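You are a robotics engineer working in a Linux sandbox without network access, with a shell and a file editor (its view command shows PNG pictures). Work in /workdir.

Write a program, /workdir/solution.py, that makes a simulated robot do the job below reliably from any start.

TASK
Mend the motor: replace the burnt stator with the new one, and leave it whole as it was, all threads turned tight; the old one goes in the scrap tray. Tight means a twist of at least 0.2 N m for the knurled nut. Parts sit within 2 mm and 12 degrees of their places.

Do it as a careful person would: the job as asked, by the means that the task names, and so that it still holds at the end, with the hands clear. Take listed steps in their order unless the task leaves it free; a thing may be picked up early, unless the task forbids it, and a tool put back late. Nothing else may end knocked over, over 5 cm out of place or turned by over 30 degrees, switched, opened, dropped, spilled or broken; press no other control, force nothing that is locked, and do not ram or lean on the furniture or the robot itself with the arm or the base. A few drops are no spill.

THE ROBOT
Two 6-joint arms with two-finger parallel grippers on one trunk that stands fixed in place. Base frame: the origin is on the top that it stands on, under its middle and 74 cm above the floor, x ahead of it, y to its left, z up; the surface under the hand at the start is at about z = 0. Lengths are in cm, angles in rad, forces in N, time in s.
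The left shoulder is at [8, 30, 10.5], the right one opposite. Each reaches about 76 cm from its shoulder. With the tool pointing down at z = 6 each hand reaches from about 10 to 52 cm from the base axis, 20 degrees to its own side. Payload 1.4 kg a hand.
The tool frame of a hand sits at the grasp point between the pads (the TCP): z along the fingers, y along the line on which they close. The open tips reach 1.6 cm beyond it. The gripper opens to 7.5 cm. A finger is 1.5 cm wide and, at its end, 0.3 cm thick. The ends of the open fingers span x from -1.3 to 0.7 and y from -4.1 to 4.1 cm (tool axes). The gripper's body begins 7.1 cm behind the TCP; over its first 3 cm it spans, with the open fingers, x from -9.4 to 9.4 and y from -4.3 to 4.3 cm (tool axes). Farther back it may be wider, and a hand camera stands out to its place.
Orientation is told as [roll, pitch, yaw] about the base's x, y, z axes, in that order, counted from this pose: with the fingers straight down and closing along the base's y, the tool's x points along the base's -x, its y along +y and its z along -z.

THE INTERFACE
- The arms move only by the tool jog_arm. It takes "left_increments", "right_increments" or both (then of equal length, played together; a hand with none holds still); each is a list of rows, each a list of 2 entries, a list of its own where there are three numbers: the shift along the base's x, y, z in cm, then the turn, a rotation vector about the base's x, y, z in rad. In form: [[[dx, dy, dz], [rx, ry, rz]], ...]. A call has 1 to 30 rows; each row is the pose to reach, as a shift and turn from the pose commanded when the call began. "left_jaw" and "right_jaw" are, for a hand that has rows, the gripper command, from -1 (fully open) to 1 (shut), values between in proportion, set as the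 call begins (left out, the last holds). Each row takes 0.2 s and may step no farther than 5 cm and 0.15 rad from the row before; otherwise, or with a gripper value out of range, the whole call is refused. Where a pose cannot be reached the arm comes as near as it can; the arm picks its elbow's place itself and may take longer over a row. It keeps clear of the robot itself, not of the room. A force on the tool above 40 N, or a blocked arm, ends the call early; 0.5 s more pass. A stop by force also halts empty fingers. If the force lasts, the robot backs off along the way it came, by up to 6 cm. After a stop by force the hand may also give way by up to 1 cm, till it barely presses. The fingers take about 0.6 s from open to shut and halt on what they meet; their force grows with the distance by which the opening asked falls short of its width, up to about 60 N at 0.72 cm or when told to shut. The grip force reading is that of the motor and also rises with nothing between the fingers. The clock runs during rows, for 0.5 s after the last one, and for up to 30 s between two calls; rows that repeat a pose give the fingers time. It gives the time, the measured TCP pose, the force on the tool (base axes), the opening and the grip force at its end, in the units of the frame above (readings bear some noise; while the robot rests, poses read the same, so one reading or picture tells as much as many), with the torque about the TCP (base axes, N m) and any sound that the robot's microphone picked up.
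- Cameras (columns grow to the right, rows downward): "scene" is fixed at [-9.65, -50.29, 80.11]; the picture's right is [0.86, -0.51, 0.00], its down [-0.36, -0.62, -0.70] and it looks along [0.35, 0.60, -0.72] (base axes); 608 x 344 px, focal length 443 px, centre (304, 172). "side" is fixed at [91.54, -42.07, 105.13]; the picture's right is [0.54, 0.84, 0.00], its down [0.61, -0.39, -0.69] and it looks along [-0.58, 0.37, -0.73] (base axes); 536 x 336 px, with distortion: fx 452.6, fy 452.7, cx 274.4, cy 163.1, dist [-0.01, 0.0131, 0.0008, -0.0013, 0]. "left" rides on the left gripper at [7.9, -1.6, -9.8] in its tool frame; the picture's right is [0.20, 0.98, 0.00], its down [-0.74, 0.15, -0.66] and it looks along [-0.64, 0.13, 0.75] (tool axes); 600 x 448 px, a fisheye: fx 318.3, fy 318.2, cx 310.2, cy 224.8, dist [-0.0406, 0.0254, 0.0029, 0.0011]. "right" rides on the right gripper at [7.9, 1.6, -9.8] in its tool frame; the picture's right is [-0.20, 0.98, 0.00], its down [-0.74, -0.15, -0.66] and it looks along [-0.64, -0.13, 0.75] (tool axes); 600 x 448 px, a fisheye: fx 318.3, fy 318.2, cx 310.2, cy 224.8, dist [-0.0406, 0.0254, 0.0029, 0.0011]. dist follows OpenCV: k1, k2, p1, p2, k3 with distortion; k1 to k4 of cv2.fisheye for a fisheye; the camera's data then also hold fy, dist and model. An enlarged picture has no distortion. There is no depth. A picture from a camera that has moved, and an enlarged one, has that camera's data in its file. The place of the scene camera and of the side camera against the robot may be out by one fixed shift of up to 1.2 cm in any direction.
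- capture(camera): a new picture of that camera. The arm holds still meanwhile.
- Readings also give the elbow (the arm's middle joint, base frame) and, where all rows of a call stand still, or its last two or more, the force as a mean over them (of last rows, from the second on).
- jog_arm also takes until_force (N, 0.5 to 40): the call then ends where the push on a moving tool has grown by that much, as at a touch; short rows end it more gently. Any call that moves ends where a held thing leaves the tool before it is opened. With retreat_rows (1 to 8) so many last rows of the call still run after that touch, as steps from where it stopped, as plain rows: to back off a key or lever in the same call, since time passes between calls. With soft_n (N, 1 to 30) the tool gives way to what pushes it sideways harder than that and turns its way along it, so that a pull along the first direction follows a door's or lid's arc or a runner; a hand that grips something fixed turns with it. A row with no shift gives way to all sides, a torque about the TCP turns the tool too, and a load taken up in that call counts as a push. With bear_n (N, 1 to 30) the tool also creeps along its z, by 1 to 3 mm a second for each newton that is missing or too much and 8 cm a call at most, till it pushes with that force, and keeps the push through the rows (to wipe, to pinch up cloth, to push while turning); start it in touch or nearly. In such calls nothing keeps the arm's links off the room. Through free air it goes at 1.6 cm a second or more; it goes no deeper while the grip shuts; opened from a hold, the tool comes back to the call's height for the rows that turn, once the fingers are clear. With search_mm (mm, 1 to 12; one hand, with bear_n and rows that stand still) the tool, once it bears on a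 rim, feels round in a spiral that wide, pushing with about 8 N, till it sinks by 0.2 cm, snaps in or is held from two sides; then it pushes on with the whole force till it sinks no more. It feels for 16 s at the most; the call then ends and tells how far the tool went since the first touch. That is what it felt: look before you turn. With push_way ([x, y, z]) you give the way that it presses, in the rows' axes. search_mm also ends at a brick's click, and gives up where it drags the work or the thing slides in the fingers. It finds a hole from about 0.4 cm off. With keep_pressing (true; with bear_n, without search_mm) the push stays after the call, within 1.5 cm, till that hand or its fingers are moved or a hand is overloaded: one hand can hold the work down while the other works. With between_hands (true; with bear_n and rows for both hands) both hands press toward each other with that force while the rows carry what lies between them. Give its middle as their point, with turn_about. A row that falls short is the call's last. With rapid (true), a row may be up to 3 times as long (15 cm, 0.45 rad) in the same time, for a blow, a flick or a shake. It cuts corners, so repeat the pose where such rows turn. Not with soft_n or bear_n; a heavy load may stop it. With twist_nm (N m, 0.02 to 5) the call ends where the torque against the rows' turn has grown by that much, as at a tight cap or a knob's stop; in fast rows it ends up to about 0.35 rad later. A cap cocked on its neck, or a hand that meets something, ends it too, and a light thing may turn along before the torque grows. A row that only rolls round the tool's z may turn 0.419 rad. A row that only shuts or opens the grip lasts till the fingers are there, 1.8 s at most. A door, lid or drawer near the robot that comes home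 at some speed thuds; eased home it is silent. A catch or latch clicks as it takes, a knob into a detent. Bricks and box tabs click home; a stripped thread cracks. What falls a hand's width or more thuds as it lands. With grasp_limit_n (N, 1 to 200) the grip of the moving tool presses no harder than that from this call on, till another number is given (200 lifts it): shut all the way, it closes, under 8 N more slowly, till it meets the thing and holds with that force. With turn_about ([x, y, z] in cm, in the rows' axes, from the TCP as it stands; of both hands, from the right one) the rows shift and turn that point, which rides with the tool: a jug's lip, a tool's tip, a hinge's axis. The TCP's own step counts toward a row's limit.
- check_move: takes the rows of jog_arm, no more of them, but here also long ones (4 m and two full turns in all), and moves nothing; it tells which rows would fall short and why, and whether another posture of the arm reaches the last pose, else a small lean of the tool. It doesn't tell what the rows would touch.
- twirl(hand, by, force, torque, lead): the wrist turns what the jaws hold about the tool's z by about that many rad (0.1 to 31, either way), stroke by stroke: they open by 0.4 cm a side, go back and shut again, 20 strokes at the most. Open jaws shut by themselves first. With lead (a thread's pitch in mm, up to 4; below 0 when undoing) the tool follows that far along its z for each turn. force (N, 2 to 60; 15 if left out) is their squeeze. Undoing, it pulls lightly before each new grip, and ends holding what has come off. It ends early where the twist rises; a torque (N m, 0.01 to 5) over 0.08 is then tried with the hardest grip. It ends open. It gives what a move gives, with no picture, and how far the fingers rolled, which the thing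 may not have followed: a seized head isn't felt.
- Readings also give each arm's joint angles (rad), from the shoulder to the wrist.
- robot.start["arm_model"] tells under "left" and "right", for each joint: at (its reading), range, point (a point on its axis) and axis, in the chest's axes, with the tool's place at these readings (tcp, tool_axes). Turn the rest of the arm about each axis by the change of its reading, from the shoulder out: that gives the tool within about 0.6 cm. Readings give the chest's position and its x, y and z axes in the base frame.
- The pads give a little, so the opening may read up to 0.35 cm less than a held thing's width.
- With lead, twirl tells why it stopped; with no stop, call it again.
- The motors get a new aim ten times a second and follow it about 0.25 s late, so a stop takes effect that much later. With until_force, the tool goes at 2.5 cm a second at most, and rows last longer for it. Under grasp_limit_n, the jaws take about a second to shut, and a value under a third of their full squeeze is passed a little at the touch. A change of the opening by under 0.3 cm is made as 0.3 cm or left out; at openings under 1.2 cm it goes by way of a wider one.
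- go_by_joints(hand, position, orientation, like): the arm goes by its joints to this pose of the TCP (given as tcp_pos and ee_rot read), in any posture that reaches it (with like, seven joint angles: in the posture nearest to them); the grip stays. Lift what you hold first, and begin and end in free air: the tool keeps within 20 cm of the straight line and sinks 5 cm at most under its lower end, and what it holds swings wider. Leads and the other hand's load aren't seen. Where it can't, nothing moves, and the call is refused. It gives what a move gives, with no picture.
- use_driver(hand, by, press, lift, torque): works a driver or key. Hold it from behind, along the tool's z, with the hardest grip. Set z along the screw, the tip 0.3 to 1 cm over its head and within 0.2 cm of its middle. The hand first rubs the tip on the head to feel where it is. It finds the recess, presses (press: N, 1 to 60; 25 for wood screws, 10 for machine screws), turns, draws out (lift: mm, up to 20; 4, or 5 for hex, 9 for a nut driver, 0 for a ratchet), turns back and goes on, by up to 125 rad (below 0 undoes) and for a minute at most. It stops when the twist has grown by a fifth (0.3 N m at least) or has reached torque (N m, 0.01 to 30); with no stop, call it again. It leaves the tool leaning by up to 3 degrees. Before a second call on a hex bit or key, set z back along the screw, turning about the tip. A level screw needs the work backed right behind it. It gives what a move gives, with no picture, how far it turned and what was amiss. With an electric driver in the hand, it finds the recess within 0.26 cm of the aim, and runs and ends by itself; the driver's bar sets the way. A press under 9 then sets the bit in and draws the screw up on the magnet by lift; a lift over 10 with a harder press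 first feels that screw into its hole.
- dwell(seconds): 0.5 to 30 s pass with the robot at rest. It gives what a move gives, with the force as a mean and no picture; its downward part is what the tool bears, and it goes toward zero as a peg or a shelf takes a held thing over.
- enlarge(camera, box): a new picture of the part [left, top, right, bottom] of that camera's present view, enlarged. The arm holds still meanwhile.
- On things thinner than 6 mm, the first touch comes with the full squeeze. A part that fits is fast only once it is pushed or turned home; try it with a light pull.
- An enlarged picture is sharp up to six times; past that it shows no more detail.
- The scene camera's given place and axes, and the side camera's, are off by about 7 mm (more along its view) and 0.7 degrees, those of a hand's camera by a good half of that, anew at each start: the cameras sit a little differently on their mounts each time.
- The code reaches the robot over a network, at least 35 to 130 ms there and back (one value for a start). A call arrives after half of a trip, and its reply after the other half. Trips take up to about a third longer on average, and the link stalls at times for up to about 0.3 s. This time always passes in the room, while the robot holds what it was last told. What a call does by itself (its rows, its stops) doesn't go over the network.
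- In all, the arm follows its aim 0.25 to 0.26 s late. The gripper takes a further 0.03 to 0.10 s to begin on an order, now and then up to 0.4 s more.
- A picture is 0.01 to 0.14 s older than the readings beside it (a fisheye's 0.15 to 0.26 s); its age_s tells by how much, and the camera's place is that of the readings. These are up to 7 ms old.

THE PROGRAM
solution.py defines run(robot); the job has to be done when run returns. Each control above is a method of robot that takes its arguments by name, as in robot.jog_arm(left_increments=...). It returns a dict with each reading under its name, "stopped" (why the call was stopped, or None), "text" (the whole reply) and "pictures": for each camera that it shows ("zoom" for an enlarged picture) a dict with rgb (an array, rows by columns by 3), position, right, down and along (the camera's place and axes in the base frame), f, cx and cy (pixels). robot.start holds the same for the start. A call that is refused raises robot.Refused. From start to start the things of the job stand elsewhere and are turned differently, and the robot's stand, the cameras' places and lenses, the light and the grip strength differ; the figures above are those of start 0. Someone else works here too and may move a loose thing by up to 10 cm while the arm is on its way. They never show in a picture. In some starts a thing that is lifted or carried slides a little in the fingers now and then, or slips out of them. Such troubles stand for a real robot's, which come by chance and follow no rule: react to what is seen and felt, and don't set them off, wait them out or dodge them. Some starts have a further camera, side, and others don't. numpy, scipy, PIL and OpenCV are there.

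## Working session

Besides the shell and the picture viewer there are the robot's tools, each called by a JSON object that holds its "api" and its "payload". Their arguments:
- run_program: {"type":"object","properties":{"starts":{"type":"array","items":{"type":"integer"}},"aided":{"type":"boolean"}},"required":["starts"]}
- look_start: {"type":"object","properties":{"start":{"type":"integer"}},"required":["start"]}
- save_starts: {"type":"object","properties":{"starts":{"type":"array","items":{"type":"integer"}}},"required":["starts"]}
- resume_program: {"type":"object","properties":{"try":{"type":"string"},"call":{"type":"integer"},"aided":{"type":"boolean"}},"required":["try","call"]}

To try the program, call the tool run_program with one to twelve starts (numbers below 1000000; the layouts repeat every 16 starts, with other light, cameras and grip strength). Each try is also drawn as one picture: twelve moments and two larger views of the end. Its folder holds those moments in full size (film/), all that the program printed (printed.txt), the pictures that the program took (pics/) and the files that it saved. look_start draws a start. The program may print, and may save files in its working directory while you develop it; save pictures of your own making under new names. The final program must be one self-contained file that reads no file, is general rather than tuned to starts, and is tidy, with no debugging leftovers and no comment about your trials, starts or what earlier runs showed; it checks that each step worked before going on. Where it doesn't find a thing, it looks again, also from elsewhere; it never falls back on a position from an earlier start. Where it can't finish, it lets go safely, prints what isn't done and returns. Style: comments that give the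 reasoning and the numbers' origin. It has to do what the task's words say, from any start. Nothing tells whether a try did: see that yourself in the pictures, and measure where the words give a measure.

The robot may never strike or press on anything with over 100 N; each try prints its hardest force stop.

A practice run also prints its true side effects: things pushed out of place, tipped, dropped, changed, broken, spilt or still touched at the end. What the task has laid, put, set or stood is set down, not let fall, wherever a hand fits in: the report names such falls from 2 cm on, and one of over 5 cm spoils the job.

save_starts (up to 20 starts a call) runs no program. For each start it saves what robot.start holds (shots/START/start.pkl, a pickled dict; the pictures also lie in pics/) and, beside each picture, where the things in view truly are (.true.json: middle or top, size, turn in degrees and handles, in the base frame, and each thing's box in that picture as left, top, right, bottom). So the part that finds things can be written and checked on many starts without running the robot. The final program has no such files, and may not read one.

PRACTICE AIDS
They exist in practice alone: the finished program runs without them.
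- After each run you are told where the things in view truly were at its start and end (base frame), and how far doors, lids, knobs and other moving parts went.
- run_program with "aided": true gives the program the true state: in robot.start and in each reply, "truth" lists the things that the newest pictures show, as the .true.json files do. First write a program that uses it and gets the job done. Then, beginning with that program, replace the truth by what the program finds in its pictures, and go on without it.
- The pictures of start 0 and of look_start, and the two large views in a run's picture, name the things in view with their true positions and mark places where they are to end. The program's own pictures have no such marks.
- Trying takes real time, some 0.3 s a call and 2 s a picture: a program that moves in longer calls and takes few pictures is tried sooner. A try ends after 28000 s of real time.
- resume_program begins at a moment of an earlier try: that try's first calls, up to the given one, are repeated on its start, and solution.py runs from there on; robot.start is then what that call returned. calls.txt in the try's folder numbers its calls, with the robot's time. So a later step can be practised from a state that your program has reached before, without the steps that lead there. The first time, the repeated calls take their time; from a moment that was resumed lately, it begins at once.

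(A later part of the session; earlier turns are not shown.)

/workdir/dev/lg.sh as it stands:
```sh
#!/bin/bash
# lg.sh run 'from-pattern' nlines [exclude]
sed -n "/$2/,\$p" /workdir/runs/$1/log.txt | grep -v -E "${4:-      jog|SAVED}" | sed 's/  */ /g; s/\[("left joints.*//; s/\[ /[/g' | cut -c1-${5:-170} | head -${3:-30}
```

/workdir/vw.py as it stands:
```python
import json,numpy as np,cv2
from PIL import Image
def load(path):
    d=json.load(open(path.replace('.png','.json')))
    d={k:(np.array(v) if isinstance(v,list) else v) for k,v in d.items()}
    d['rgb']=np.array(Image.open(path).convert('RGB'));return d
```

{"api": "run_program", "payload": {"starts": [244,262,263,264,265,266,267,268,269,270,271,272], "aided": true}}

```text
start 244: the program ran to its end; ended at 1128 s after 1030 calls; force stops 0; side effects: none; picture: runs/035_start244/film.png
truly, at the start (base frame, cm): new stator middle [38.2, -4.9, 1.1], turned 112.0 degrees; brass spacer middle [31.0, 13.0, 7.0], turned -90.0 degrees; purple rotor bell middle [31.0, 13.0, 6.1], turned -90.0 degrees; red collar middle [31.0, 13.0, 8.7], turned -90.0 degrees; knurled nut middle [31.0, 13.0, 9.8], turned -90.0 degrees; burnt stator middle [31.0, 13.0, 5.4], turned -90.0 degrees; mend scrap top [21.8, -10.7, 0.4], turned -73.0 degrees; leaflet middle [54.8, 9.5, 13.3], turned -85.0 degrees; scrap tray middle [21.8, -10.7, 1.1], turned -73.0 degrees
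truly, at the end (base frame, cm): new stator middle [31.0, 13.0, 5.4], turned -91.0 degrees; brass spacer middle [31.0, 13.0, 7.0], turned -96.0 degrees; purple rotor bell middle [31.0, 13.0, 6.2], turned -82.0 degrees; red collar middle [31.0, 13.0, 8.7], turned -103.0 degrees; knurled nut middle [31.0, 13.0, 9.8], turned 88.0 degrees; burnt stator middle [22.0, -10.7, 1.5], turned 151.0 degrees; mend scrap top [21.8, -10.7, 0.4], turned -73.0 degrees; scrap tray middle [21.8, -10.7, 1.1], turned -73.0 degrees

start 262: the program ran to its end; ended at 1268 s after 1048 calls; force stops 0; side effects: none; picture: runs/035_start262/film.png
truly, at the start (base frame, cm): new stator middle [45.3, 12.4, 1.1], turned 69.0 degrees; brass spacer middle [36.0, 18.0, 7.0], turned -90.0 degrees; purple rotor bell middle [36.0, 18.0, 6.1], turned -90.0 degrees; red collar middle [36.0, 18.0, 8.7], turned -90.0 degrees; knurled nut middle [36.0, 18.0, 9.8], turned -90.0 degrees; burnt stator middle [36.0, 18.0, 5.4], turned -90.0 degrees; mend scrap top [41.1, -7.0, 0.4], turned 162.0 degrees; leaflet middle [60.9, 23.0, 13.3], turned -90.0 degrees; scrap tray middle [41.1, -7.0, 1.1], turned 162.0 degrees
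truly, at the end (base frame, cm): new stator middle [36.0, 18.0, 5.4], turned -91.0 degrees; brass spacer middle [36.0, 18.0, 7.0], turned -91.0 degrees; purple rotor bell middle [36.0, 18.0, 6.2], turned -75.0 degrees; red collar middle [36.0, 17.9, 8.8], turned -96.0 degrees; knurled nut middle [36.0, 18.0, 9.9], turned 105.0 degrees; burnt stator middle [40.6, -7.8, 1.5], turned -150.0 degrees; mend scrap top [41.1, -7.0, 0.4], turned 162.0 degrees; scrap tray middle [41.1, -7.0, 1.1], turned 162.0 degrees; leaflet middle [60.9, 23.0, 13.3], turned -90.0 degrees

start 263: the program ran to its end; ended at 1128 s after 1058 calls; force stops 0; side effects: none; picture: runs/035_start263/film.png
truly, at the start (base frame, cm): new stator middle [28.0, -3.6, 1.1], turned 121.0 degrees; purple rotor bell middle [36.0, 8.0, 6.1], turned -90.0 degrees; red collar middle [36.0, 8.0, 8.7], turned -90.0 degrees; knurled nut middle [36.0, 8.0, 9.8], turned -90.0 degrees; burnt stator middle [36.0, 8.0, 5.4], turned -90.0 degrees; mend scrap top [37.9, -26.4, 0.4], turned -70.0 degrees; scrap tray middle [37.9, -26.4, 1.1], turned -70.0 degrees; leaflet middle [54.0, 21.8, 13.3], turned -89.0 degrees
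truly, at the end (base frame, cm): new stator middle [36.0, 8.0, 5.4], turned -91.0 degrees; brass spacer middle [36.0, 8.0, 7.0], turned -93.0 degrees; purple rotor bell middle [36.0, 7.9, 6.2], turned -78.0 degrees; red collar middle [36.0, 8.0, 8.8], turned -98.0 degrees; knurled nut middle [36.0, 8.0, 9.9], turned 105.0 degrees; burnt stator middle [38.2, -26.5, 1.5], turned 180.0 degrees; mend scrap top [37.9, -26.4, 0.4], turned -70.0 degrees; scrap tray middle [37.9, -26.4, 1.1], turned -70.0 degrees; leaflet middle [54.0, 21.8, 13.3], turned -89.0 degrees

start 264: the program ran to its end; ended at 315 s after 218 calls; force stops 0; side effects: none; picture: runs/035_start264/film.png
truly, at the start (base frame, cm): new stator middle [21.4, -9.5, 1.1], turned 140.0 degrees; purple rotor bell middle [26.0, 8.0, 6.1], turned -90.0 degrees; red collar middle [26.0, 8.0, 8.7], turned -90.0 degrees; knurled nut middle [26.0, 8.0, 9.8], turned -90.0 degrees; mend scrap top [37.5, -23.7, 0.4], turned -110.0 degrees; scrap tray middle [37.5, -23.7, 1.1], turned -110.0 degrees; leaflet middle [49.3, 13.6, 13.3], turned -97.0 degrees
truly, at the end (base frame, cm): new stator middle [21.4, -9.5, 1.1], turned 140.0 degrees; brass spacer middle [26.0, 8.0, 7.0], turned -90.0 degrees; purple rotor bell middle [26.0, 8.0, 6.2], turned -90.0 degrees; red collar middle [26.0, 8.0, 8.8], turned -90.0 degrees; knurled nut middle [29.7, 21.8, 0.7], turned -100.0 degrees; burnt stator middle [26.0, 8.0, 5.4], turned -90.0 degrees; mend scrap top [37.5, -23.7, 0.4], turned -110.0 degrees; scrap tray middle [37.5, -23.7, 1.1], turned -110.0 degrees; leaflet middle [49.3, 13.6, 13.3], turned -97.0 degrees
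Stopped: no good hold on the collar. Not done: take off the collar; see how the bell is turned; take off the bell; take off the spacer; see how the burnt stator is turned; take off the burnt stator; put the burnt stator in the tray; put on the new stator; put on the spacer; put on the bell; put on the collar; screw the nut on tight; audit.

start 265: the program ran to its end; ended at 1114 s after 971 calls; force stops 0; side effects: none; picture: runs/035_start265/film.png
truly, at the start (base frame, cm): new stator middle [20.8, 5.6, 1.1], turned -82.0 degrees; brass spacer middle [31.0, 13.0, 7.0], turned -90.0 degrees; purple rotor bell middle [31.0, 13.0, 6.1], turned -90.0 degrees; red collar middle [31.0, 13.0, 8.7], turned -90.0 degrees; knurled nut middle [31.0, 13.0, 9.8], turned -90.0 degrees; burnt stator middle [31.0, 13.0, 5.4], turned -90.0 degrees; mend scrap top [30.6, -9.0, 0.4], turned -125.0 degrees; leaflet middle [55.6, 20.4, 13.3], turned -89.0 degrees; scrap tray middle [30.6, -9.0, 1.1], turned -125.0 degrees
truly, at the end (base frame, cm): new stator middle [31.0, 13.0, 5.4], turned -92.0 degrees; brass spacer middle [31.0, 13.0, 7.0], turned -98.0 degrees; purple rotor bell middle [31.0, 13.0, 6.2], turned -85.0 degrees; red collar middle [31.0, 13.0, 8.8], turned -107.0 degrees; knurled nut middle [31.0, 13.0, 9.9], turned 102.0 degrees; burnt stator middle [30.7, -8.9, 1.5], turned -180.0 degrees; mend scrap top [30.6, -9.0, 0.4], turned -125.0 degrees; scrap tray middle [30.6, -9.0, 1.1], turned -125.0 degrees; leaflet middle [55.6, 20.4, 13.3], turned -89.0 degrees

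start 266: the program ran to its end; ended at 354 s after 258 calls; force stops 0; side effects: none; picture: runs/035_start266/film.png
truly, at the start (base frame, cm): new stator middle [23.1, -1.2, 1.1], turned -91.0 degrees; brass spacer middle [26.0, 13.0, 7.0], turned -90.0 degrees; purple rotor bell middle [26.0, 13.0, 6.1], turned -90.0 degrees; red collar middle [26.0, 13.0, 8.7], turned -90.0 degrees; knurled nut middle [26.0, 13.0, 9.8], turned -90.0 degrees; burnt stator middle [26.0, 13.0, 5.4], turned -90.0 degrees; mend scrap top [31.6, -22.5, 0.4], turned -98.0 degrees; scrap tray middle [31.6, -22.5, 1.1], turned -98.0 degrees; leaflet middle [46.6, 26.0, 13.3], turned -85.0 degrees
truly, at the end (base frame, cm): new stator middle [23.1, -1.2, 1.1], turned -91.0 degrees; brass spacer middle [26.0, 13.0, 7.0], turned -90.0 degrees; purple rotor bell middle [26.0, 13.0, 6.2], turned -90.0 degrees; red collar middle [26.6, 54.8, 0.5], turned 1.0 degrees; knurled nut middle [22.7, 48.3, 0.7], turned -4.0 degrees; burnt stator middle [26.0, 13.0, 5.4], turned -90.0 degrees; mend scrap top [31.6, -22.5, 0.4], turned -98.0 degrees; scrap tray middle [31.6, -22.5, 1.1], turned -98.0 degrees; leaflet middle [46.6, 26.0, 13.3], turned -85.0 degrees
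Stopped: no good hold on the bell. Not done: take off the bell; take off the spacer; see how the burnt stator is turned; take off the burnt stator; put the burnt stator in the tray; put on the new stator; put on the spacer; put on the bell; put on the collar; screw the nut on tight; audit.

start 267: the program ran to its end; ended at 1143 s after 1055 calls; force stops 0; side effects: none; picture: runs/035_start267/film.png
truly, at the start (base frame, cm): new stator middle [23.8, 9.5, 1.1], turned -47.0 degrees; brass spacer middle [36.0, 18.0, 7.0], turned -90.0 degrees; purple rotor bell middle [36.0, 18.0, 6.1], turned -90.0 degrees; red collar middle [36.0, 18.0, 8.7], turned -90.0 degrees; knurled nut middle [36.0, 18.0, 9.8], turned -90.0 degrees; burnt stator middle [36.0, 18.0, 5.4], turned -90.0 degrees; mend scrap top [42.7, -17.0, 0.4], turned -112.0 degrees; scrap tray middle [42.7, -17.0, 1.1], turned -112.0 degrees; leaflet middle [55.9, 36.4, 13.3], turned -84.0 degrees
truly, at the end (base frame, cm): new stator middle [36.0, 18.0, 5.4], turned -90.0 degrees; brass spacer middle [36.0, 18.0, 7.0], turned -93.0 degrees; purple rotor bell middle [36.0, 18.0, 6.2], turned -79.0 degrees; red collar middle [35.9, 18.0, 8.8], turned -100.0 degrees; knurled nut middle [36.0, 18.0, 9.9], turned 97.0 degrees; burnt stator middle [42.8, -17.0, 1.5], turned 179.0 degrees; mend scrap top [42.7, -17.0, 0.4], turned -112.0 degrees; leaflet middle [55.9, 36.4, 13.3], turned -84.0 degrees; scrap tray middle [42.7, -17.0, 1.1], turned -112.0 degrees

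start 268: the program ran to its end; ended at 1218 s after 1087 calls; force stops 0; side effects: none; picture: runs/035_start268/film.png
truly, at the start (base frame, cm): new stator middle [32.8, 3.9, 1.1], turned 61.0 degrees; brass spacer middle [38.2, 15.6, 7.0], turned -135.0 degrees; purple rotor bell middle [38.2, 15.6, 6.1], turned -135.0 degrees; red collar middle [38.2, 15.6, 8.7], turned -135.0 degrees; knurled nut middle [38.2, 15.6, 9.8], turned -135.0 degrees; burnt stator middle [38.2, 15.6, 5.4], turned -135.0 degrees; mend scrap top [21.4, -13.4, 0.4], turned -138.0 degrees; scrap tray middle [21.4, -13.4, 1.1], turned -138.0 degrees; leaflet middle [59.7, 5.0, 13.3], turned -131.0 degrees
truly, at the end (base frame, cm): new stator middle [38.2, 15.5, 5.4], turned -135.0 degrees; brass spacer middle [38.2, 15.6, 7.0], turned -137.0 degrees; purple rotor bell middle [38.2, 15.6, 6.2], turned -124.0 degrees; red collar middle [38.2, 15.5, 8.8], turned -141.0 degrees; knurled nut middle [38.2, 15.6, 9.9], turned 53.0 degrees; burnt stator middle [22.4, -13.8, 1.5], turned -149.0 degrees; mend scrap top [21.4, -13.4, 0.4], turned -138.0 degrees; scrap tray middle [21.4, -13.4, 1.1], turned -138.0 degrees

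start 269: the program ran to its end; ended at 1619 s after 1396 calls; force stops 0; side effects: none; picture: runs/035_start269/film.png
truly, at the start (base frame, cm): new stator middle [36.8, 8.7, 1.1], turned -120.0 degrees; brass spacer middle [36.0, 23.0, 7.0], turned -90.0 degrees; purple rotor bell middle [36.0, 23.0, 6.1], turned -90.0 degrees; red collar middle [36.0, 23.0, 8.7], turned -90.0 degrees; knurled nut middle [36.0, 23.0, 9.8], turned -90.0 degrees; burnt stator middle [36.0, 23.0, 5.4], turned -90.0 degrees; mend scrap top [23.2, -7.2, 0.4], turned -92.0 degrees; leaflet middle [55.1, 32.4, 13.3], turned -89.0 degrees; scrap tray middle [23.2, -7.2, 1.1], turned -92.0 degrees
truly, at the end (base frame, cm): new stator middle [36.0, 23.0, 5.4], turned -90.0 degrees; brass spacer middle [36.0, 23.0, 7.0], turned -92.0 degrees; purple rotor bell middle [36.0, 23.0, 6.2], turned -74.0 degrees; red collar middle [36.0, 23.0, 8.8], turned -94.0 degrees; knurled nut middle [36.0, 23.0, 9.9], turned 105.0 degrees; burnt stator middle [23.6, -7.1, 1.5], turned -30.0 degrees; mend scrap top [23.2, -7.2, 0.4], turned -92.0 degrees; leaflet middle [55.1, 32.4, 13.3], turned -89.0 degrees; scrap tray middle [23.2, -7.2, 1.1], turned -92.0 degrees

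start 270: the program ran to its end; ended at 1209 s after 1109 calls; force stops 0; side effects: none; picture: runs/035_start270/film.png
truly, at the start (base frame, cm): new stator middle [38.3, -8.6, 1.1], turned -130.0 degrees; brass spacer middle [31.0, 8.0, 7.0], turned -90.0 degrees; purple rotor bell middle [31.0, 8.0, 6.1], turned -90.0 degrees; red collar middle [31.0, 8.0, 8.7], turned -90.0 degrees; knurled nut middle [31.0, 8.0, 9.8], turned -90.0 degrees; burnt stator middle [31.0, 8.0, 5.4], turned -90.0 degrees; mend scrap top [19.0, -12.2, 0.4], turned -101.0 degrees; leaflet middle [49.8, 18.1, 13.3], turned -88.0 degrees; scrap tray middle [19.0, -12.2, 1.1], turned -101.0 degrees
truly, at the end (base frame, cm): new stator middle [31.0, 8.0, 5.4], turned -91.0 degrees; brass spacer middle [31.0, 8.0, 7.0], turned -93.0 degrees; purple rotor bell middle [31.0, 8.0, 6.2], turned -77.0 degrees; red collar middle [31.0, 8.0, 8.8], turned -98.0 degrees; knurled nut middle [31.0, 8.0, 9.9], turned 90.0 degrees; burnt stator middle [19.1, -12.4, 1.5], turned -178.0 degrees; mend scrap top [19.0, -12.2, 0.4], turned -101.0 degrees; scrap tray middle [19.0, -12.2, 1.1], turned -101.0 degrees; leaflet middle [49.8, 18.1, 13.3], turned -88.0 degrees

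start 271: the program ran to its end; ended at 1182 s after 1120 calls; force stops 0; side effects: none; picture: runs/035_start271/film.png
truly, at the start (base frame, cm): new stator middle [24.8, 21.0, 1.1], turned -124.0 degrees; brass spacer middle [36.0, 18.0, 7.0], turned -90.0 degrees; purple rotor bell middle [36.0, 18.0, 6.1], turned -90.0 degrees; red collar middle [36.0, 18.0, 8.7], turned -90.0 degrees; knurled nut middle [36.0, 18.0, 9.8], turned -90.0 degrees; burnt stator middle [36.0, 18.0, 5.4], turned -90.0 degrees; mend scrap top [38.2, -17.5, 0.4], turned -80.0 degrees; scrap tray middle [38.2, -17.5, 1.1], turned -80.0 degrees; leaflet middle [55.9, 21.9, 13.3], turned -101.0 degrees
truly, at the end (base frame, cm): new stator middle [36.0, 18.0, 5.4], turned -91.0 degrees; brass spacer middle [36.0, 18.0, 7.0], turned -93.0 degrees; purple rotor bell middle [36.0, 18.0, 6.2], turned -78.0 degrees; red collar middle [36.0, 18.0, 8.8], turned -98.0 degrees; knurled nut middle [36.0, 18.0, 9.9], turned 94.0 degrees; burnt stator middle [38.2, -17.7, 1.5], turned -149.0 degrees; mend scrap top [38.2, -17.5, 0.4], turned -80.0 degrees; scrap tray middle [38.2, -17.5, 1.1], turned -80.0 degrees; leaflet middle [55.9, 21.9, 13.3], turned -101.0 degrees

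start 272: the program ran to its end; ended at 1220 s after 1096 calls; force stops 0; side effects: none; picture: runs/035_start272/film.png
truly, at the start (base frame, cm): new stator middle [37.6, -2.0, 1.1], turned -40.0 degrees; brass spacer middle [31.0, 13.0, 7.0], turned -90.0 degrees; purple rotor bell middle [31.0, 13.0, 6.1], turned -90.0 degrees; red collar middle [31.0, 13.0, 8.7], turned -90.0 degrees; knurled nut middle [31.0, 13.0, 9.8], turned -90.0 degrees; burnt stator middle [31.0, 13.0, 5.4], turned -90.0 degrees; mend scrap top [20.3, -16.9, 0.4], turned -101.0 degrees; leaflet middle [54.0, 15.5, 13.3], turned -86.0 degrees; scrap tray middle [20.3, -16.9, 1.1], turned -101.0 degrees
truly, at the end (base frame, cm): new stator middle [31.0, 13.0, 5.4], turned -90.0 degrees; brass spacer middle [31.0, 13.0, 7.0], turned -91.0 degrees; purple rotor bell middle [31.0, 13.0, 6.2], turned -75.0 degrees; red collar middle [31.0, 13.0, 8.8], turned -94.0 degrees; knurled nut middle [31.0, 13.0, 9.9], turned 90.0 degrees; burnt stator middle [19.9, -17.3, 1.5], turned -179.0 degrees; mend scrap top [20.3, -16.9, 0.4], turned -101.0 degrees; scrap tray middle [20.3, -16.9, 1.1], turned -101.0 degrees; leaflet middle [54.0, 15.5, 13.3], turned -86.0 degrees
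```

```bash
cd /workdir/runs; for d in 035_*; do echo -n "${d:9}: "; sed -n '/TWIST True/,$p' $d/log.txt | grep -E "AHEAD" | awk '{printf "%.0f(%s) ", $4,$6}'; grep AUDIT $d/log.txt | cut -d' ' -f6-; done; cd ../dev; ./lg.sh 035_start264 'STEP take off the collar' 60 'SAVED|jog|File|^ ' 150
```

```text
244: 15(bell-76) 8(bell-81) 3(bell-85) 1(bell-88) -0(bell-90) 44.00 bell-90 coll-116 nut44z9.8 .24 .41 .53 .50 .53 .36 .27 .14
262: 16(bell-76) 7(bell-83) 1(bell-88) -1(bell-91) 52.00 bell-91 coll-118 nut53z9.8 .40 .62 .65 .54 .48 .35 .20 .41
263: 13(bell-76) 7(bell-83) 3(bell-87) 3(bell-88) -0(bell-90) 48.00 bell-90 coll-115 nut57z9.8 .32 .25 .25 .41 .56 .54 .52 .46
264: 265: 13(bell-76) 7(bell-82) 1(bell-88) -0(bell-91) 53.00 bell-91 coll-116 nut49z9.8 .16 .30 .39 .36 .34 .30 .44 .42
266: 267: 13(bell-75) 13(bell-78) 6(bell-84) 4(bell-89) 1(bell-91) -1(bell-92) 49.00 bell-92 coll-118 nut47z9.8 .39 .39 .29 .19 .26 .52 .61 .55
268: 11(bell-123) 8(bell-129) 3(bell-132) -0(bell-137) 48.00 bell-137 coll-158 nut5z9.8 .27 .25 .25 .41 .53 .59 .52 .44
269: 14(bell-75) 11(bell-81) 6(bell-84) 2(bell-88) 1(bell-89) 0(bell-90) -0(bell-92) 49.00 bell-92 coll-119 nut56z9.8 .40 .43 .34 .26 .20 .22 .40 .53
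270: 14(bell-75) 9(bell-81) 3(bell-86) 0(bell-89) -3(bell-91) 50.00 bell-91 coll-117 nut40z9.8 .20 .38 .54 .61 .52 .45 .34 .22
271: 13(bell-76) 8(bell-82) 6(bell-86) 2(bell-89) 0(bell-90) -1(bell-92) 47.00 bell-92 coll-117 nut47z9.8 .42 .44 .38 .25 .18 .29 .45 .55
272: 13(bell-76) 5(bell-84) 3(bell-88) 1(bell-90) -1(bell-91) 49.00 bell-91 coll-117 nut41z9.8 .45 .62 .58 .48 .42 .32 .26 .40
[158 266s] STEP take off the collar
[158 266s] PICK collar left (4, 0.17) [26.56 8.52 8.3 ]
[162 271s] sight 0.78 [-0.2 -0.19 0.05] [0.23 -0.21 -0.6 ]
[163 271s] look collar 0.00 [26.59 8.54 8.36] [179.83 0.25] | true [26.0, 8.0] z8.35 y-90.0 t0
[163 271s] SEEK collar [26.56 8.52 8.3 ]
[166 274s] sight 0.81 [0.01 -0.08 -0.03] [0.1 0.05 -0.18]
[167 274s] look collar 0.85 [26.57 8.52 8.38] [179.83 0.3 ] | true [26.0, 8.0] z8.35 y-90.0 t0
[167 274s] PICK collar left (4, 0.17) [26.57 8.52 8.38]
[169 277s] sight 0.78 [0.12 0.19 0.04] [-0.23 -0.09 0.36]
[170 277s] look collar 0.00 [26.59 8.54 8.34] [179.83 0.33] | true [26.0, 8.0] z8.35 y-90.0 t0
[170 277s] SEEK collar [26.57 8.52 8.38]
[173 279s] sight 0.81 [-0.02 -0.09 -0.04] [0.18 0.01 -0.06]
[174 279s] look collar 0.82 [26.56 8.54 8.36] [179.83 0.3 ] | true [26.0, 8.0] z8.35 y-90.0 t0
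[174 279s] PICK collar left (4, 0.17) [26.56 8.54 8.36]
[176 282s] sight 0.76 [0.01 0.04 0.01] [-0.08 0.09 0.09]
[177 282s] look collar 0.00 [26.59 8.54 8.34] [179.83 0.21] | true [26.0, 8.0] z8.35 y-90.0 t0
[177 282s] SEEK collar [26.56 8.54 8.36]
[180 284s] sight 0.81 [-0.1 -0.13 0.01] [0.14 -0.05 -0.28]
[181 284s] look collar 0.86 [26.55 8.52 8.38] [179.83 0.25] | true [26.0, 8.0] z8.35 y-90.0 t0
[181 284s] PICK collar left (4, 0.17) [26.55 8.52 8.38]
[183 287s] sight 0.78 [-0.04 0.05 0. ] [-0.09 -0.16 0.03]
[184 287s] look collar 0.00 [26.57 8.53 8.34] [179.83 0.3 ] | true [26.0, 8.0] z8.35 y-90.0 t0
[184 287s] SEEK collar [26.55 8.52 8.38]
[187 289s] sight 0.81 [-0.03 -0.05 -0.02] [-0.07 -0.06 -0.08]
[188 289s] look collar 0.86 [26.55 8.53 8.35] [179.83 0.42] | true [26.0, 8.0] z8.35 y-90.0 t0
[188 289s] PICK collar left (4, 0.17) [26.55 8.53 8.35]
[190 292s] sight 0.78 [0.12 0.14 -0. ] [-0.06 0.07 0.28]
[191 292s] look collar 0.00 [26.57 8.53 8.32] [179.83 0.38] | true [26.0, 8.0] z8.35 y-90.0 t0
[191 292s] SEEK collar [26.55 8.53 8.35]
[194 294s] sight 0.81 [-0.09 -0.13 0.01] [0.07 -0.08 -0.3 ]
[195 294s] look collar 0.86 [26.56 8.53 8.33] [179.83 0.47] | true [26.0, 8.0] z8.35 y-90.0 t0
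[195 294s] PICK collar left (4, 0.17) [26.56 8.53 8.33]
[197 297s] sight 0.76 [0.09 0.1 0.03] [0.01 0.03 0.31]
[198 297s] look collar 0.00 [26.57 8.54 8.35] [179.83 0.38] | true [26.0, 8.0] z8.35 y-90.0 t0
[198 297s] SEEK collar [26.56 8.53 8.33]
[201 300s] sight 0.83 [-0.05 -0.09 -0.03] [0.09 0.08 -0.11]
[202 300s] look collar 0.86 [26.55 8.53 8.37] [179.83 0.34] | true [26.0, 8.0] z8.35 y-90.0 t0
[202 300s] PICK collar left (4, 0.17) [26.55 8.53 8.37]
[204 302s] sight 0.76 [0.1 0.05 -0. ] [0.12 0.05 0.19]
[205 302s] look collar 0.00 [26.56 8.52 8.37] [179.83 0.2 ] | true [26.0, 8.0] z8.35 y-90.0 t0
[205 302s] SEEK collar [26.55 8.53 8.37]
[208 304s] sight 0.81 [-0.07 -0.02 0.02] [-0.08 -0.01 -0.11]
[209 304s] look collar 0.86 [26.56 8.52 8.36] [179.83 0.35] | true [26.0, 8.0] z8.35 y-90.0 t0
[209 304s] PICK collar left (4, 0.17) [26.56 8.52 8.36]
[211 307s] sight 0.78 [-0.02 0.01 0.01] [0.04 -0.05 0.01]
[212 307s] look collar 0.00 [26.56 8.52 8.36] [179.83 0.25] | true [26.0, 8.0] z8.35 y-90.0 t0
[212 307s] SEEK collar [26.56 8.52 8.36]
[215 309s] sight 0.81 [-0.06 -0.12 -0.01] [0.13 -0.02 -0.24]
[216 309s] look collar 0.85 [26.54 8.5 8.38] [179.83 0.33] | true [26.0, 8.0] z8.35 y-90.0 t0
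[216 309s] Traceback (most recent call last):
<run_path>.Trouble: no good hold on the collar
```

```bash
cd /workdir/dev; cat src/50_handle.py
```

```text
# ---- Picking up, carrying and setting down ----

# The hand is turned by so many twelfths against the part, which puts the pads on a stator's flats.
Grip = namedtuple("Grip", "hand twelfths pitch")
SQUEEZE = 35  # N; all parts are of metal


def tool_pose(part, place, grip):
    """Where the tool has to be to hold a part that stands at a place."""
    # A fingertip is 1.2 cm wide: leaning more, its lower corner would touch what the part stands on.
    lift = 0.6 * (abs(np.sin(grip.pitch)) - np.sin(PITCHES[0]))
    return place @ stance(UP * (part.grip + lift), grip.twelfths * np.pi / 6, grip.pitch)


def all_grips(part, hands, pitches=PITCHES):
    return [Grip(hand, k, pitch) for hand in hands for k in part.twelfths for pitch in pitches]


def or_any(wanted, part, hands):
    """Wanted grips with their efforts, and all others at the price of setting the part down once more."""
    return {**dict.fromkeys(all_grips(part, hands), 5), **wanted}


def all_ways_round(p):
    return [Pose(spin(k * np.pi / 6), p) for k in range(12)]


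def jaws_for(part):
    """An opening with 1 cm to spare on each side."""
    return min(2 * part.radius + 2, WIDE)


class Handler(Station):
    """Moves parts between the motor, the table and the tray."""

    def effort(self, part, place, grip):
        """How awkward it is to hold a part there, and straight above; infinite where it can't be done."""
        hand = grip.hand
        turn = wrap(place.yaw + grip.twelfths * np.pi / 6 - hand.bearing(place.p))
        radius = apart(place.p, hand.base)
        if abs(turn) > 1.85 or radius > 58:  # plainly beyond the wrist's range or the arm's length
            return np.inf
        slack = min(hand.slack(round(radius), z, round(turn * 8) / 8, grip.pitch)
                    for z in (round(place.p[2] + part.grip), TRAVEL))
        room = self.bench.clearance(tool_pose(part, place, grip), jaws_for(part), part) if slack > 0.05 else -1
        # The hand's shape is drawn 2 to 3 mm too large; that is used only where nothing else will do.
        if room < -0.25:
            return np.inf
        # Turning and leaning cost little, joints near their ends more, and under 5 mm of room most.
        return (0.25 * turn ** 2 + 3 * abs(grip.pitch - PITCHES[0])
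                + 4 * max(0, 0.25 - slack) + 0.6 * max(0, 2.5 - room) + 15 * max(0, 0.5 - room))

    def best_grip(self, part, wanted):
        """The grip with the least effort, where the part stands and where it is to go."""
        grips = or_any(wanted, part, self.hands)
        efforts = {grip: self.effort(part, part.place, grip) + then for grip, then in grips.items()}
        if min(efforts.values()) == np.inf:
            raise Trouble("the %s lies where no hand gets at it" % part.name)
        return min(efforts, key=efforts.get)

    def motor_grips(self, part):
        """The grips with which a part can be put in its place, with their efforts."""
        grips = all_grips(part, [self.fitter], PITCHES[:1])
        efforts = {grip: self.effort(part, part.home, grip) for grip in grips}
        return {grip: effort for grip, effort in efforts.items() if effort < np.inf}

    def inspect(self, hand):
        """Measure how the held part sits in the fingers: as before, or else slid down or swivelled."""
        part, pads = hand.part, Pose(None, UP * 1.1)
        meant = tool_pose(part, Pose(), hand.grip).inv
        others = [pads @ Pose(rot([0, swivel, 0])) @ pads.inv @ meant @ Pose(None, -UP * slide)
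                  for swivel in (0, -0.15, 0.15, -0.3, 0.3, -0.5, 0.5) for slide in np.arange(-0.4, part.height, 0.4)]
        place = hand.pose @ hand.hold
        shaft = (TIP - place.p[2]) * self.bench.on_motor(place)
        for holds, margin, spread in ([hand.hold], 0.9, 0.4), (others, 0.9 + 0.5 * part.height, 0.7):
            view = hand.picture((hand.pose @ holds[0])(UP * part.height / 2), 1.25 * part.radius + margin)
            T, agreement = part.find(view, [hand.mount @ hold for hold in holds], spread, (0.5, 0.06, 0.1),
                                     about_one(0.02, 0.01) if len(holds) == 1 else [1], shaft)
            d = hand.hold.to(hand.mount.inv @ T)  #D
            note("  inspect", part.name, agreement, d[:3], np.degrees(d[3:]), (view.pose @ T).p, truth(part))  #D
            if agreement > SURE:
                hand.hold = hand.mount.inv @ T
                return True
        return False

    def well_held(self, hand):
        """Whether the part sits so nearly as it was meant to that the arm can make up for the rest.
        If it is not seen, it is taken to hang low."""
        part, meant = hand.part, tool_pose(hand.part, Pose(), hand.grip).inv
        if not self.inspect(hand):
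            hand.hold = meant @ Pose(None, UP * (part.grip - part.height))
        off = hand.hold.to(meant)
        return np.linalg.norm(off[:3]) < 0.45 and np.linalg.norm(off[3:]) < 0.15

    def pick(self, part, grip):
        """Take a part and lift it; False if it does not stand as it was thought to."""
        hand, planned = grip.hand, part.place
        note("PICK", part.name, hand.side, grip[1:], planned.p)  #D
        self.travel(hand, tool_pose(part, planned, grip), jaws_for(part))
        # It is looked at from the travelling height, and again from just above it.
        for spread, above, within in (1.6, part.height - part.grip + 1.2, 0.25), (0.8, 0.3, 0.15):
            if self.bench.on_motor(planned):
                self.sight(hand)
            if not self.look(hand, part, spread):
                self.seek(part)
                return False
            if apart(part.place.p, planned.p) > 1.5 or abs(wrap(part.place.yaw - planned.yaw)) > 0.2:
                return False
            goal = tool_pose(part, part.place, grip).raised(above)
            hand.follow([Pose(goal.R, np.r_[goal.p[:2], hand.pose.p[2]]), goal], step=1.5)
            hand.settle(goal, within)
        # Fingertips that rest on the bell's rim set it rattling, which shakes the collar off the
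        # shaft. So they draw in for the last 3 mm, and end over the spokes, which lie deeper.
        goal = tool_pose(part, part.place, grip)
        hand.follow([goal], opening=2 * part.radius + 0.7)
        hand.settle(goal, 0.1)
        if not hand.shut(part, SQUEEZE):
            hand.open(jaws_for(part))
            return False
        hand.part, hand.grip, hand.hold, part.place = part, grip, hand.pose.inv @ part.place, None
        self.rise(hand)
        return True

    def lower(self, hand, depth, press):
        """Go down by depth, unless the arm stays behind its command by press (cm; about 12 N each)
        before. Gives how far it has stayed behind."""
        free, floor = hand.lag[2], hand.pose.p[2] - depth
        while hand.pose.p[2] > floor + 0.05 and free - hand.lag[2] < press:
            if hand.shift(-UP * np.clip(hand.pose.p[2] - floor, 0.15, 0.6 * press)):
                break
        return free - hand.lag[2]

    def let_go(self, hand, pressed):
        """Take the push off, open, and note where the part stands."""
        part = hand.part
        hand.shift(UP * max(pressed - 0.15, 0))
        part.place = (hand.pose @ hand.hold).upright()
        hand.open(jaws_for(part) - 0.4, lift=0.4)
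        hand.shift(UP * (part.height + 1.1), 1.0)

    def over(self, hand, place):
        """The tool's pose, as its grip has it, with the held part's lowest point on a place."""
        R = tool_pose(hand.part, place, hand.grip).R
        body = (Pose(R) @ hand.hold)(hand.part.body())
        return Pose(R, place.p - np.r_[body[:, :2].mean(0), body[:, 2].min()])

    def set_down(self, hand, place, fit_for_it):
        """Stand the held part at a place, if a last look from above finds that fit for it."""
        part = hand.part
        note("SET", part.name, hand.side, place.p)  #D
        self.travel(hand, self.over(hand, place))
        self.well_held(hand)
        if not fit_for_it(hand.picture(), apart(GRID, place.p) < part.radius + 1.5):
            return False
        # Away from the motor the arm's height is known to 5 mm; the last of the way is felt.
        goal = self.over(hand, place)
        hand.follow([goal.raised(2.2)], step=2.0)
        hand.follow([goal.raised(1.0)], step=0.6)
        pressed = self.lower(hand, hand.pose(UP * FINGER)[2] - place.p[2] + 0.9, 0.4)
        # An early touch is friction, or else the part has slid down in the fingers.
        if hand.pose.p[2] > goal.p[2] + 0.6:
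            pressed += self.lower(hand, hand.pose(UP * FINGER)[2] - place.p[2] + 0.9, 0.4)
        note("  down", hand.pose.p[2] - goal.p[2], pressed)  #D
        if pressed < 0.35:
            return False
        self.let_go(hand, pressed)
        if not self.look(hand, part, 1.0):
            self.seek(part)
        return True

    def park(self, hand, wanted):
        """Stand the held part on the table where it can be taken again with one of the wanted grips."""
        bench, part, grip, takers = self.bench, hand.part, hand.grip, {g.hand for g in wanted}
        wanted = or_any(wanted, part, takers)

        def bare(view, cells):
            """Whether hardly any of these cells shows a colour that is not the table's."""
            return table_marks(view)[2][cells].mean() < 0.04

        for _ in range(10):
            spots = bench.spots(part)
            # Best near the motor and in the middle of the reach, but off the strip both hands share.
            costs = sum(((apart(spots, h.base) - 30) / 14) ** 2 for h in takers | {hand})
            costs += 0.04 * apart(spots, bench.motor.p) + 1.5 * (apart(spots, self.helper.base) < 48)
            # A hand gets no nearer than 14 cm to an arm's base, 10 to the robot's pole and 4 to the
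            # leaflet, so places within another 10 cm of these are poor ones.
            costs += sum(0.5 * np.maximum(24 - apart(spots, h.base), 0) for h in self.hands)
            costs += 0.3 * np.maximum(20 - apart(spots, [0, 0]), 0)
            costs += 0.1 * np.maximum(14 - lookup(bench.from_leaflet, spots), 0)
            least, best = np.inf, None
            for i in np.argsort(costs):
                if costs[i] >= least:
                    break
                for place in all_ways_round(spots[i]):
                    cost = costs[i] + self.effort(part, place, grip)
                    for g, then in wanted.items():
                        if cost + then < least and cost + then + self.effort(part, place, g) < least:
                            least, best = cost + then + self.effort(part, place, g), place
            if best is None:
                break
            if self.set_down(hand, best, bare):
                return
            bench.cover(best.p, 3)
        raise Trouble("there is no room for the " + part.name)

    def fetch(self, part, wanted):
        """Get a part into a hand with one of the wanted grips, by way of the table if need be."""
        for _ in range(8):
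            grip = self.best_grip(part, wanted)
            if self.pick(part, grip):
                if grip in wanted and self.well_held(grip.hand):
                    return grip.hand
                self.park(grip.hand, wanted)
        raise Trouble("no good hold on the " + part.name)

    def stand_up(self, part):
        """Find a part that has fallen over and stand it on the table. One that lies on its side is
        turned from the hand's steepest lean to the opposite one; it settles by itself from there."""
        fallen = Fallen(part)
        fallen.place, part.place = part.place, None
        next(self.looking_round(self.hands, fallen.place.p))  # the search begins where it was lost
        self.seek(fallen)
        for _ in range(8):
            steep = {Grip(hand, 0, STEEP): 0 for hand in self.hands if fallen.lying()}
            hand, _, _ = grip = self.best_grip(fallen, steep)
            if not self.pick(fallen, grip):
                continue
            if steep and grip not in steep:
                self.park(hand, steep)
                continue
            hand.part, hand.hold = part, hand.hold @ fallen.tilt
            hand.grip = Grip(hand, 0, -STEEP) if steep else grip
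            return self.park(hand, dict.fromkeys(all_grips(part, [hand]), 0))
        raise Trouble("the %s does not get on its feet again" % part.name)
```

```bash
cd /workdir/dev; ./lg.sh 035_start266 'STEP take off the bell' 14 'SAVED|jog|File|^ ' 150; cat pv.py; python3 pv.py 4 0.5 035_start264:163,167 035_start266:$(grep "look bell" ../runs/035_start266/log.txt | tail -2 | sed -E 's/^\[([0-9]+).*/\1/' | paste -sd,); grep -n "collar = \|nut = \|spacer = \|burnt = \|new = " -A2 src/2*.py | cut -c1-170; grep -n "def tint" -A8 src/*.py
```

```text
[195 310s] STEP take off the bell
[195 310s] PICK bell left (4, 0.17) [25.78 12.24 3.99]
[197 312s] sight 0.76 [0.17 0.1 -0. ] [0.12 -0.16 -0.36]
[198 312s] look bell 0.00 [25.84 12.26 4.03] [-179.43 0.25] | true [26.0, 13.0] z4.05 y-90.0 t0
[198 312s] SEEK bell [25.78 12.24 3.99]
[201 314s] sight 0.80 [-0.13 -0.1 0. ] [-0.06 -0.06 -0.17]
[202 314s] look bell 0.99 [25.82 12.25 4.04] [-179.65 0.11] | true [26.0, 13.0] z4.05 y-90.0 t0
[202 314s] PICK bell left (4, 0.17) [25.82 12.25 4.04]
[204 317s] sight 0.78 [0.1 0.08 -0.03] [-0.02 -0.04 0.12]
[205 317s] look bell 0.00 [25.84 12.27 4.03] [-179.63 0.21] | true [26.0, 13.0] z4.05 y-90.0 t0
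[205 317s] SEEK bell [25.82 12.25 4.04]
[207 317s] look bell 0.11 [23.99 14.27 1.26] [-168.21 0.07] | true [26.0, 13.0] z4.05 y-90.0 t0
[209 319s] sight 0.80 [-0.15 -0.12 0.01] [0.03 0.01 -0.28]
[210 319s] look bell 0.97 [25.82 12.25 4.04] [-179.59 0.12] | true [26.0, 13.0] z4.05 y-90.0 t0
"""pv.py cols scale run:call ..."""
import sys;sys.path.insert(0,'/workdir/dev');sys.path.insert(1,'/workdir')
from vw import *;import os
os.path.exists("/workdir/pics/a.png") and os.remove("/workdir/pics/a.png")
cols,scale=int(sys.argv[1]),float(sys.argv[2]);ims=[]
for a in sys.argv[3:]:
    r,cs=a.split(':')
    for c in cs.split(','):
        im=np.array(Image.open(picpath(r,int(c))).convert('RGB'));im=cv2.resize(im,None,fx=scale,fy=scale,interpolation=cv2.INTER_AREA)
        cv2.putText(im,r+':'+c,(3,12),0,0.4,(255,255,0));ims.append(im)
save(ims,cols=cols)
src/25_models.py:270:    nut = ring("nut", 1.4, 1.3, 9.2, 0.25, 0.44, 0.1, lambda red, blue: max(abs(red), abs(blue)) < 0.35)
src/25_models.py:271:    collar = ring("collar", 1.302, 0.9, 8.3, 0.35, 0.426, 0.082, lambda red, blue: red > 0.6)
src/25_models.py:272:    spacer = ring("spacer", 1.053, 1.0, 6.5, 0.38, 0.426, 0.082, lambda red, blue: red < 0.6 and blue < 0)
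src/25_models.py-273-    # Burnt windings read up to 0.25 in red, bright copper from 0.54 on.
src/25_models.py:274:    burnt = Stator("burnt stator", lambda red, blue: red < 0.4)
src/25_models.py:275:    new = Stator("new stator", lambda red, blue: red >= 0.4)
src/25_models.py-276-    return nut, collar, Bell(), spacer, burnt, new
src/20_view.py:10:def tint(rgb):
src/20_view.py-11-    """Red and blue against green, as shares of the brightness."""
src/20_view.py-12-    return (rgb[..., [0, 2]] - rgb[..., 1:2]) / (rgb.mean(-1, keepdims=True) + 10)
src/20_view.py-13-
src/20_view.py-14-
src/20_view.py-15-class View:
src/20_view.py-16-    """A picture with its lens and the camera's pose in the base frame."""
src/20_view.py-17-
src/20_view.py-18-    def __init__(self, pic):
--
src/25_models.py:95:    def tint_at(self, view, T, radius):
src/25_models.py-96-        return np.median(tint(view.colours(T(arc(radius, self.height - 0.1)[0])[None]))[0], axis=0)
src/25_models.py-97-
src/25_models.py-98-    def coloured(self, view, T):
src/25_models.py-99-        radius, test = self.colour
src/25_models.py-100-        return test(*self.tint_at(view, T, radius))
src/25_models.py-101-
src/25_models.py-102-    def unhidden(self, outline, shaft):
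src/25_models.py-103-        """An outline less what the shaft hides, whose tip is so far over the part's underside."""
```

View /workdir/pics/a.png

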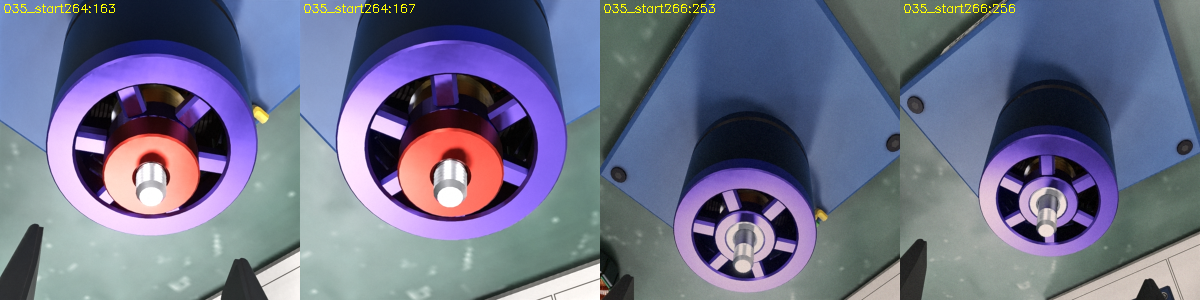

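```bash
cd /workdir/dev; cat ev.py; cat lib.py | head -30; grep -n "coloured\|\.colour\b\|tint" src/*.py | cut -c1-170; sed -n 255,276p src/25_models.py; sed -n '/def look(self/,/^    def seek/p' src/40_look.py
```

```text
"""ev.py names runs...  : refit all recorded finds"""
from lib import *
import multiprocessing as mp
def label(d,P):
    m=re.findall(r'[-\d.]+',d['truth'])
    if not m: return None
    t=np.array(list(map(float,m[:3])));g=(d['pose']@d['guesses'][0]).p
    return t,apart(g,t)<(d['a'][0]+1.3) and abs(g[2]-t[2])<2
def one(d):
    if np.ndim(d['a'][1][0])==0 and d['a'][1][1]!=0.06:
        sp=d['a'][0];g=d['pose']@d['guesses'][0];g=d['pose'].inv@g.raised(-g.p[2]);d=dict(d,guesses=[g],a=(sp,(np.array([sp,sp,0.4]),0.02,0.2),about_one(0.5*sp/np.linalg.norm(g.p),0.02)))
    v=view_of(d);t0=time.time();T,a=PARTS[d['name']].find(v,d['guesses'],*d['a'],**d['k']);return (T.R,T.p),a,time.time()-t0
if __name__=='__main__':
    import lib
    if 'D' in os.environ: lib.DETAIL=float(os.environ['D'])
    runs=[os.path.basename(r) for a in sys.argv[2:] for r in sorted(glob.glob('/workdir/runs/'+a))]
    F=[d for r in runs for d in finds(r) if any(n in d['name'] for n in sys.argv[1].split(','))]
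    step=int(os.environ.get('S',1));F=[d for i,d in enumerate(F) if i%step==0 or d['agreement']<0.7]
    cv2.setNumThreads(1)
    with mp.Pool(2) as p: R=p.map(one,F)
    G={}
    for d,(T,a,dt) in zip(F,R):
        T=Pose(*T);l=label(d,None)
        kind='false' if not l or not l[1] else 'held' if np.ndim(d['a'][1][0])==0 and d['a'][1][1]==0.06 else 'shaft' if np.ndim(d['a'][1][0]) and d['a'][1][0][0]<0.1 else 'table'
        dd=(d['pose']@T).p-(d['pose']@d['T']).p
        G.setdefault((d['name'].split()[-1],kind),[]).append((d['agreement'],a,np.linalg.norm(dd),(d['pose']@T).p[2]-l[0][2] if l else 0,dt,d['call'],int(d['run'].split('start')[1])))
    for k in sorted(G):
        A=np.array(G[k]);q=lambda c,p=(0,5,50,100):np.percentile(A[:,c],p)
        o=np.argsort(-A[:,1] if k[1]=='false' else A[:,1])[:3]
        print('%-6s %-5s %3d'%(*k,len(A)),q(1),'' if k[1]=='false' else f'z {A[:,3].mean():.2f}+-{A[:,3].std():.2f} moved {q(2,(50,90,100))}',' '.join(f'{A[i,6]:.0f}:{A[i,5]:.0f}' for i in o))
from vw import *
import pickle,glob,time,re
exec(''.join(open(f).read() for f in sorted(glob.glob('/workdir/dev/src/[1-3]*.py'))))
np.set_printoptions(suppress=True,linewidth=200,precision=2)
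def tool(r,s): return Pose(Rotation.from_euler('xyz',r[s+'_ee_rot']).as_matrix()@DOWN,r[s+'_tcp_pos'])
def tr(r,name):
    return next((t for t in r.get('truth',[]) if name in t['name']),None)

def note(*a): pass
PARTS={p.name:p for p in make_parts()}
def finds(run):
    out=[]
    with open(f'/workdir/runs/{run}/finds.pk','rb') as f:
        while True:
            try: d=pickle.load(f)
            except EOFError: break
            d['run']=run;d['guesses']=[Pose(*g) for g in d['guesses']];d['T']=Pose(*d['T']);d['pose']=Pose(*d['pose']);out.append(d)
    return out
def view_of(d):
    v=View(load(picpath(d['run'],d['call'])));v.pose=d['pose'];return v
def overlay(d,T=None,size=420,v=None):
    v=v or view_of(d);p=PARTS[d['name']];T=T or d['T']
    o=(p.keyed_outline if hasattr(p,'keyed_outline') else p.outline)
    uv=np.vstack([e.project(v,T)[0] for e in o(T.inv.p)]);c=v.pix(T(UP*p.height/2));h=max(np.abs(uv-c).max()*1.35,40);S=size/(2*h)
    M=np.array([[S,0,-S*(c[0]-h)],[0,S,-S*(c[1]-h)]]);im=cv2.warpAffine(v.rgb.astype(np.uint8),M,(size,size),flags=cv2.INTER_CUBIC)
    for u in uv@M[:,:2].T+M[:,2]: cv2.circle(im,tuple(int(x*16) for x in u),14,(0,255,255),-1,cv2.LINE_AA,4)
    cv2.putText(im,f"{d['run'][4:]}:{d['call']} {d['agreement']:.2f}",(3,12),0,0.4,(255,255,0));return im
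src/20_view.py:10:def tint(rgb):
src/25_models.py:75:        self.colour = colour  # a radius on its top, and a test for the tint there
src/25_models.py:93:        return fit(coarse, outline, T, lambda P: T.to(P) / 0.02, (2,))[1] * self.coloured(view, T)
src/25_models.py:95:    def tint_at(self, view, T, radius):
src/25_models.py:96:        return np.median(tint(view.colours(T(arc(radius, self.height - 0.1)[0])[None]))[0], axis=0)
src/25_models.py:98:    def coloured(self, view, T):
src/25_models.py:99:        radius, test = self.colour
src/25_models.py:100:        return test(*self.tint_at(view, T, radius))
src/25_models.py:167:    def coloured(self, view, T):
src/25_models.py:168:        """The windings' tint is taken against the steel hub's, which cancels any colour cast."""
src/25_models.py:169:        radius, test = self.colour
src/25_models.py:170:        return test(*self.tint_at(view, T, radius) - self.tint_at(view, T, 1.0))
src/25_models.py:211:        super().__init__(part.name, part.radius, 2 * part.radius, None, part.radius, [], part.face, part.colour)
src/27_bench.py:46:    red, blue = np.moveaxis(tint(overhead(view, z)), -1, 0)
src/27_bench.py:51:    red, blue = np.moveaxis(tint(overhead(view, z)), -1, 0)
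src/27_bench.py:79:    return [(s, place) for s, place in found if part.coloured(view, view.pose.inv @ place)]
src/27_bench.py:86:    light, hue = image.mean(2), tint(image)
src/60_job.py:143:            note("  red", seen.sum(), (tint(image)[seen][:, 0] > 0.3).mean())  #D
src/60_job.py:144:            return seen.any() and (tint(image)[seen][:, 0] > 0.3).mean() > 0.8

    def lying(self):
        """Whether it would not fall back on its underside; the bell tips over at 0.85 rad."""
        return self.tilt.lean > 0.8


def ring(name, radius, height, seat, grip, hole, chamfer, test):
    """A plain ring; its outer edges are broken by 0.05."""
    arcs = [(radius - 0.05, height, 0, np.pi), (radius, height - 0.05, 0, 1.9), (radius, 0.04, 0, 1.1),
            (hole + chamfer, height, 0, np.pi), (hole, height - chamfer, 0, np.pi)]
    return Part(name, radius, height, seat, grip, arcs, (hole + chamfer / 2, radius - 0.03), (0.85, test))


def make_parts():
    """From the top of the motor down, and the new stator. The nut is grey, the collar red, the spacer brass."""
    nut = ring("nut", 1.4, 1.3, 9.2, 0.25, 0.44, 0.1, lambda red, blue: max(abs(red), abs(blue)) < 0.35)
    collar = ring("collar", 1.302, 0.9, 8.3, 0.35, 0.426, 0.082, lambda red, blue: red > 0.6)
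    spacer = ring("spacer", 1.053, 1.0, 6.5, 0.38, 0.426, 0.082, lambda red, blue: red < 0.6 and blue < 0)
    # Burnt windings read up to 0.25 in red, bright copper from 0.54 on.
    burnt = Stator("burnt stator", lambda red, blue: red < 0.4)
    new = Stator("new stator", lambda red, blue: red >= 0.4)
    return nut, collar, Bell(), spacer, burnt, new
    def look(self, hand, part, spread):
        """Measure a part that stands within spread (cm) of its place; on the shaft, only its height is open."""
        place = part.place
        view = hand.picture(place(UP * part.height / 2), 1.4 * part.radius + spread + 0.3)
        if self.bench.on_motor(place):
            heights = np.arange(max(part.seat, place.p[2] - spread), max(part.seat, place.p[2]) + spread, 0.15)
            guesses = [view.pose.inv @ Pose(place.R, self.bench.motor(UP * z)) for z in heights]
            T, agreement = part.find(view, guesses, 0.3, (np.array([0.07, 0.07, 0.5]), 0.02, 0.2),
                                     shaft=TIP - place.p[2])
        else:
            guess = view.pose.inv @ place.raised(self.bench.level(place.p) - place.p[2])
            T, agreement = part.find(view, [guess], spread, (np.array([spread, spread, 0.4]), 0.02, 0.2),
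                                     about_one(0.5 * spread / np.linalg.norm(guess.p), 0.02))
        seen = view.pose @ T
        note("  look", part.name, agreement, seen.p, np.degrees([seen.yaw, seen.lean]), truth(part))  #D
        if agreement > SURE and seen.lean < 0.12:
            part.place = seen.upright()
            return True
        return False

    def spot(self, hand, part, last):
        """Search the hand's present view for a part; those nearest to its last place count a little more."""
        part.place, view = None, hand.picture()
        search = self.bench.lumps if isinstance(part, Fallen) else parts_in
        found = [(score - 0.005 * apart(place.p, last.p), place)
                 for z in (0, PLATE[2]) for score, place in search(view, part, z)
                 if self.bench.could_stand(place) and np.linalg.norm(place.p - view.pose.p) < 50]
        for _, place in sorted(found, key=lambda c: -c[0])[:4]:
            part.place = Pose(last.R, place.p)
            if self.look(hand, part, 1.2) and self.bench.could_stand(part.place):
                return True
            part.place = None
        return False

    def look_on_shaft(self, part, R):
        """Look from up to three sides whether a part is on the shaft, at its seat or above."""
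        hand, motor = self.fitter, self.bench.motor
        for turn in (0, 0.7, -0.7):
            self.travel(hand, stance(motor.p, hand.bearing(motor.p) + turn), WIDE)
            self.sight(hand)
            for z in np.arange(part.seat, TIP, 2.4):
                part.place = Pose(R, motor(UP * z))
                if self.look(hand, part, 1.3):
                    return True
        part.place = None
        return False

    def seek(self, part):
```

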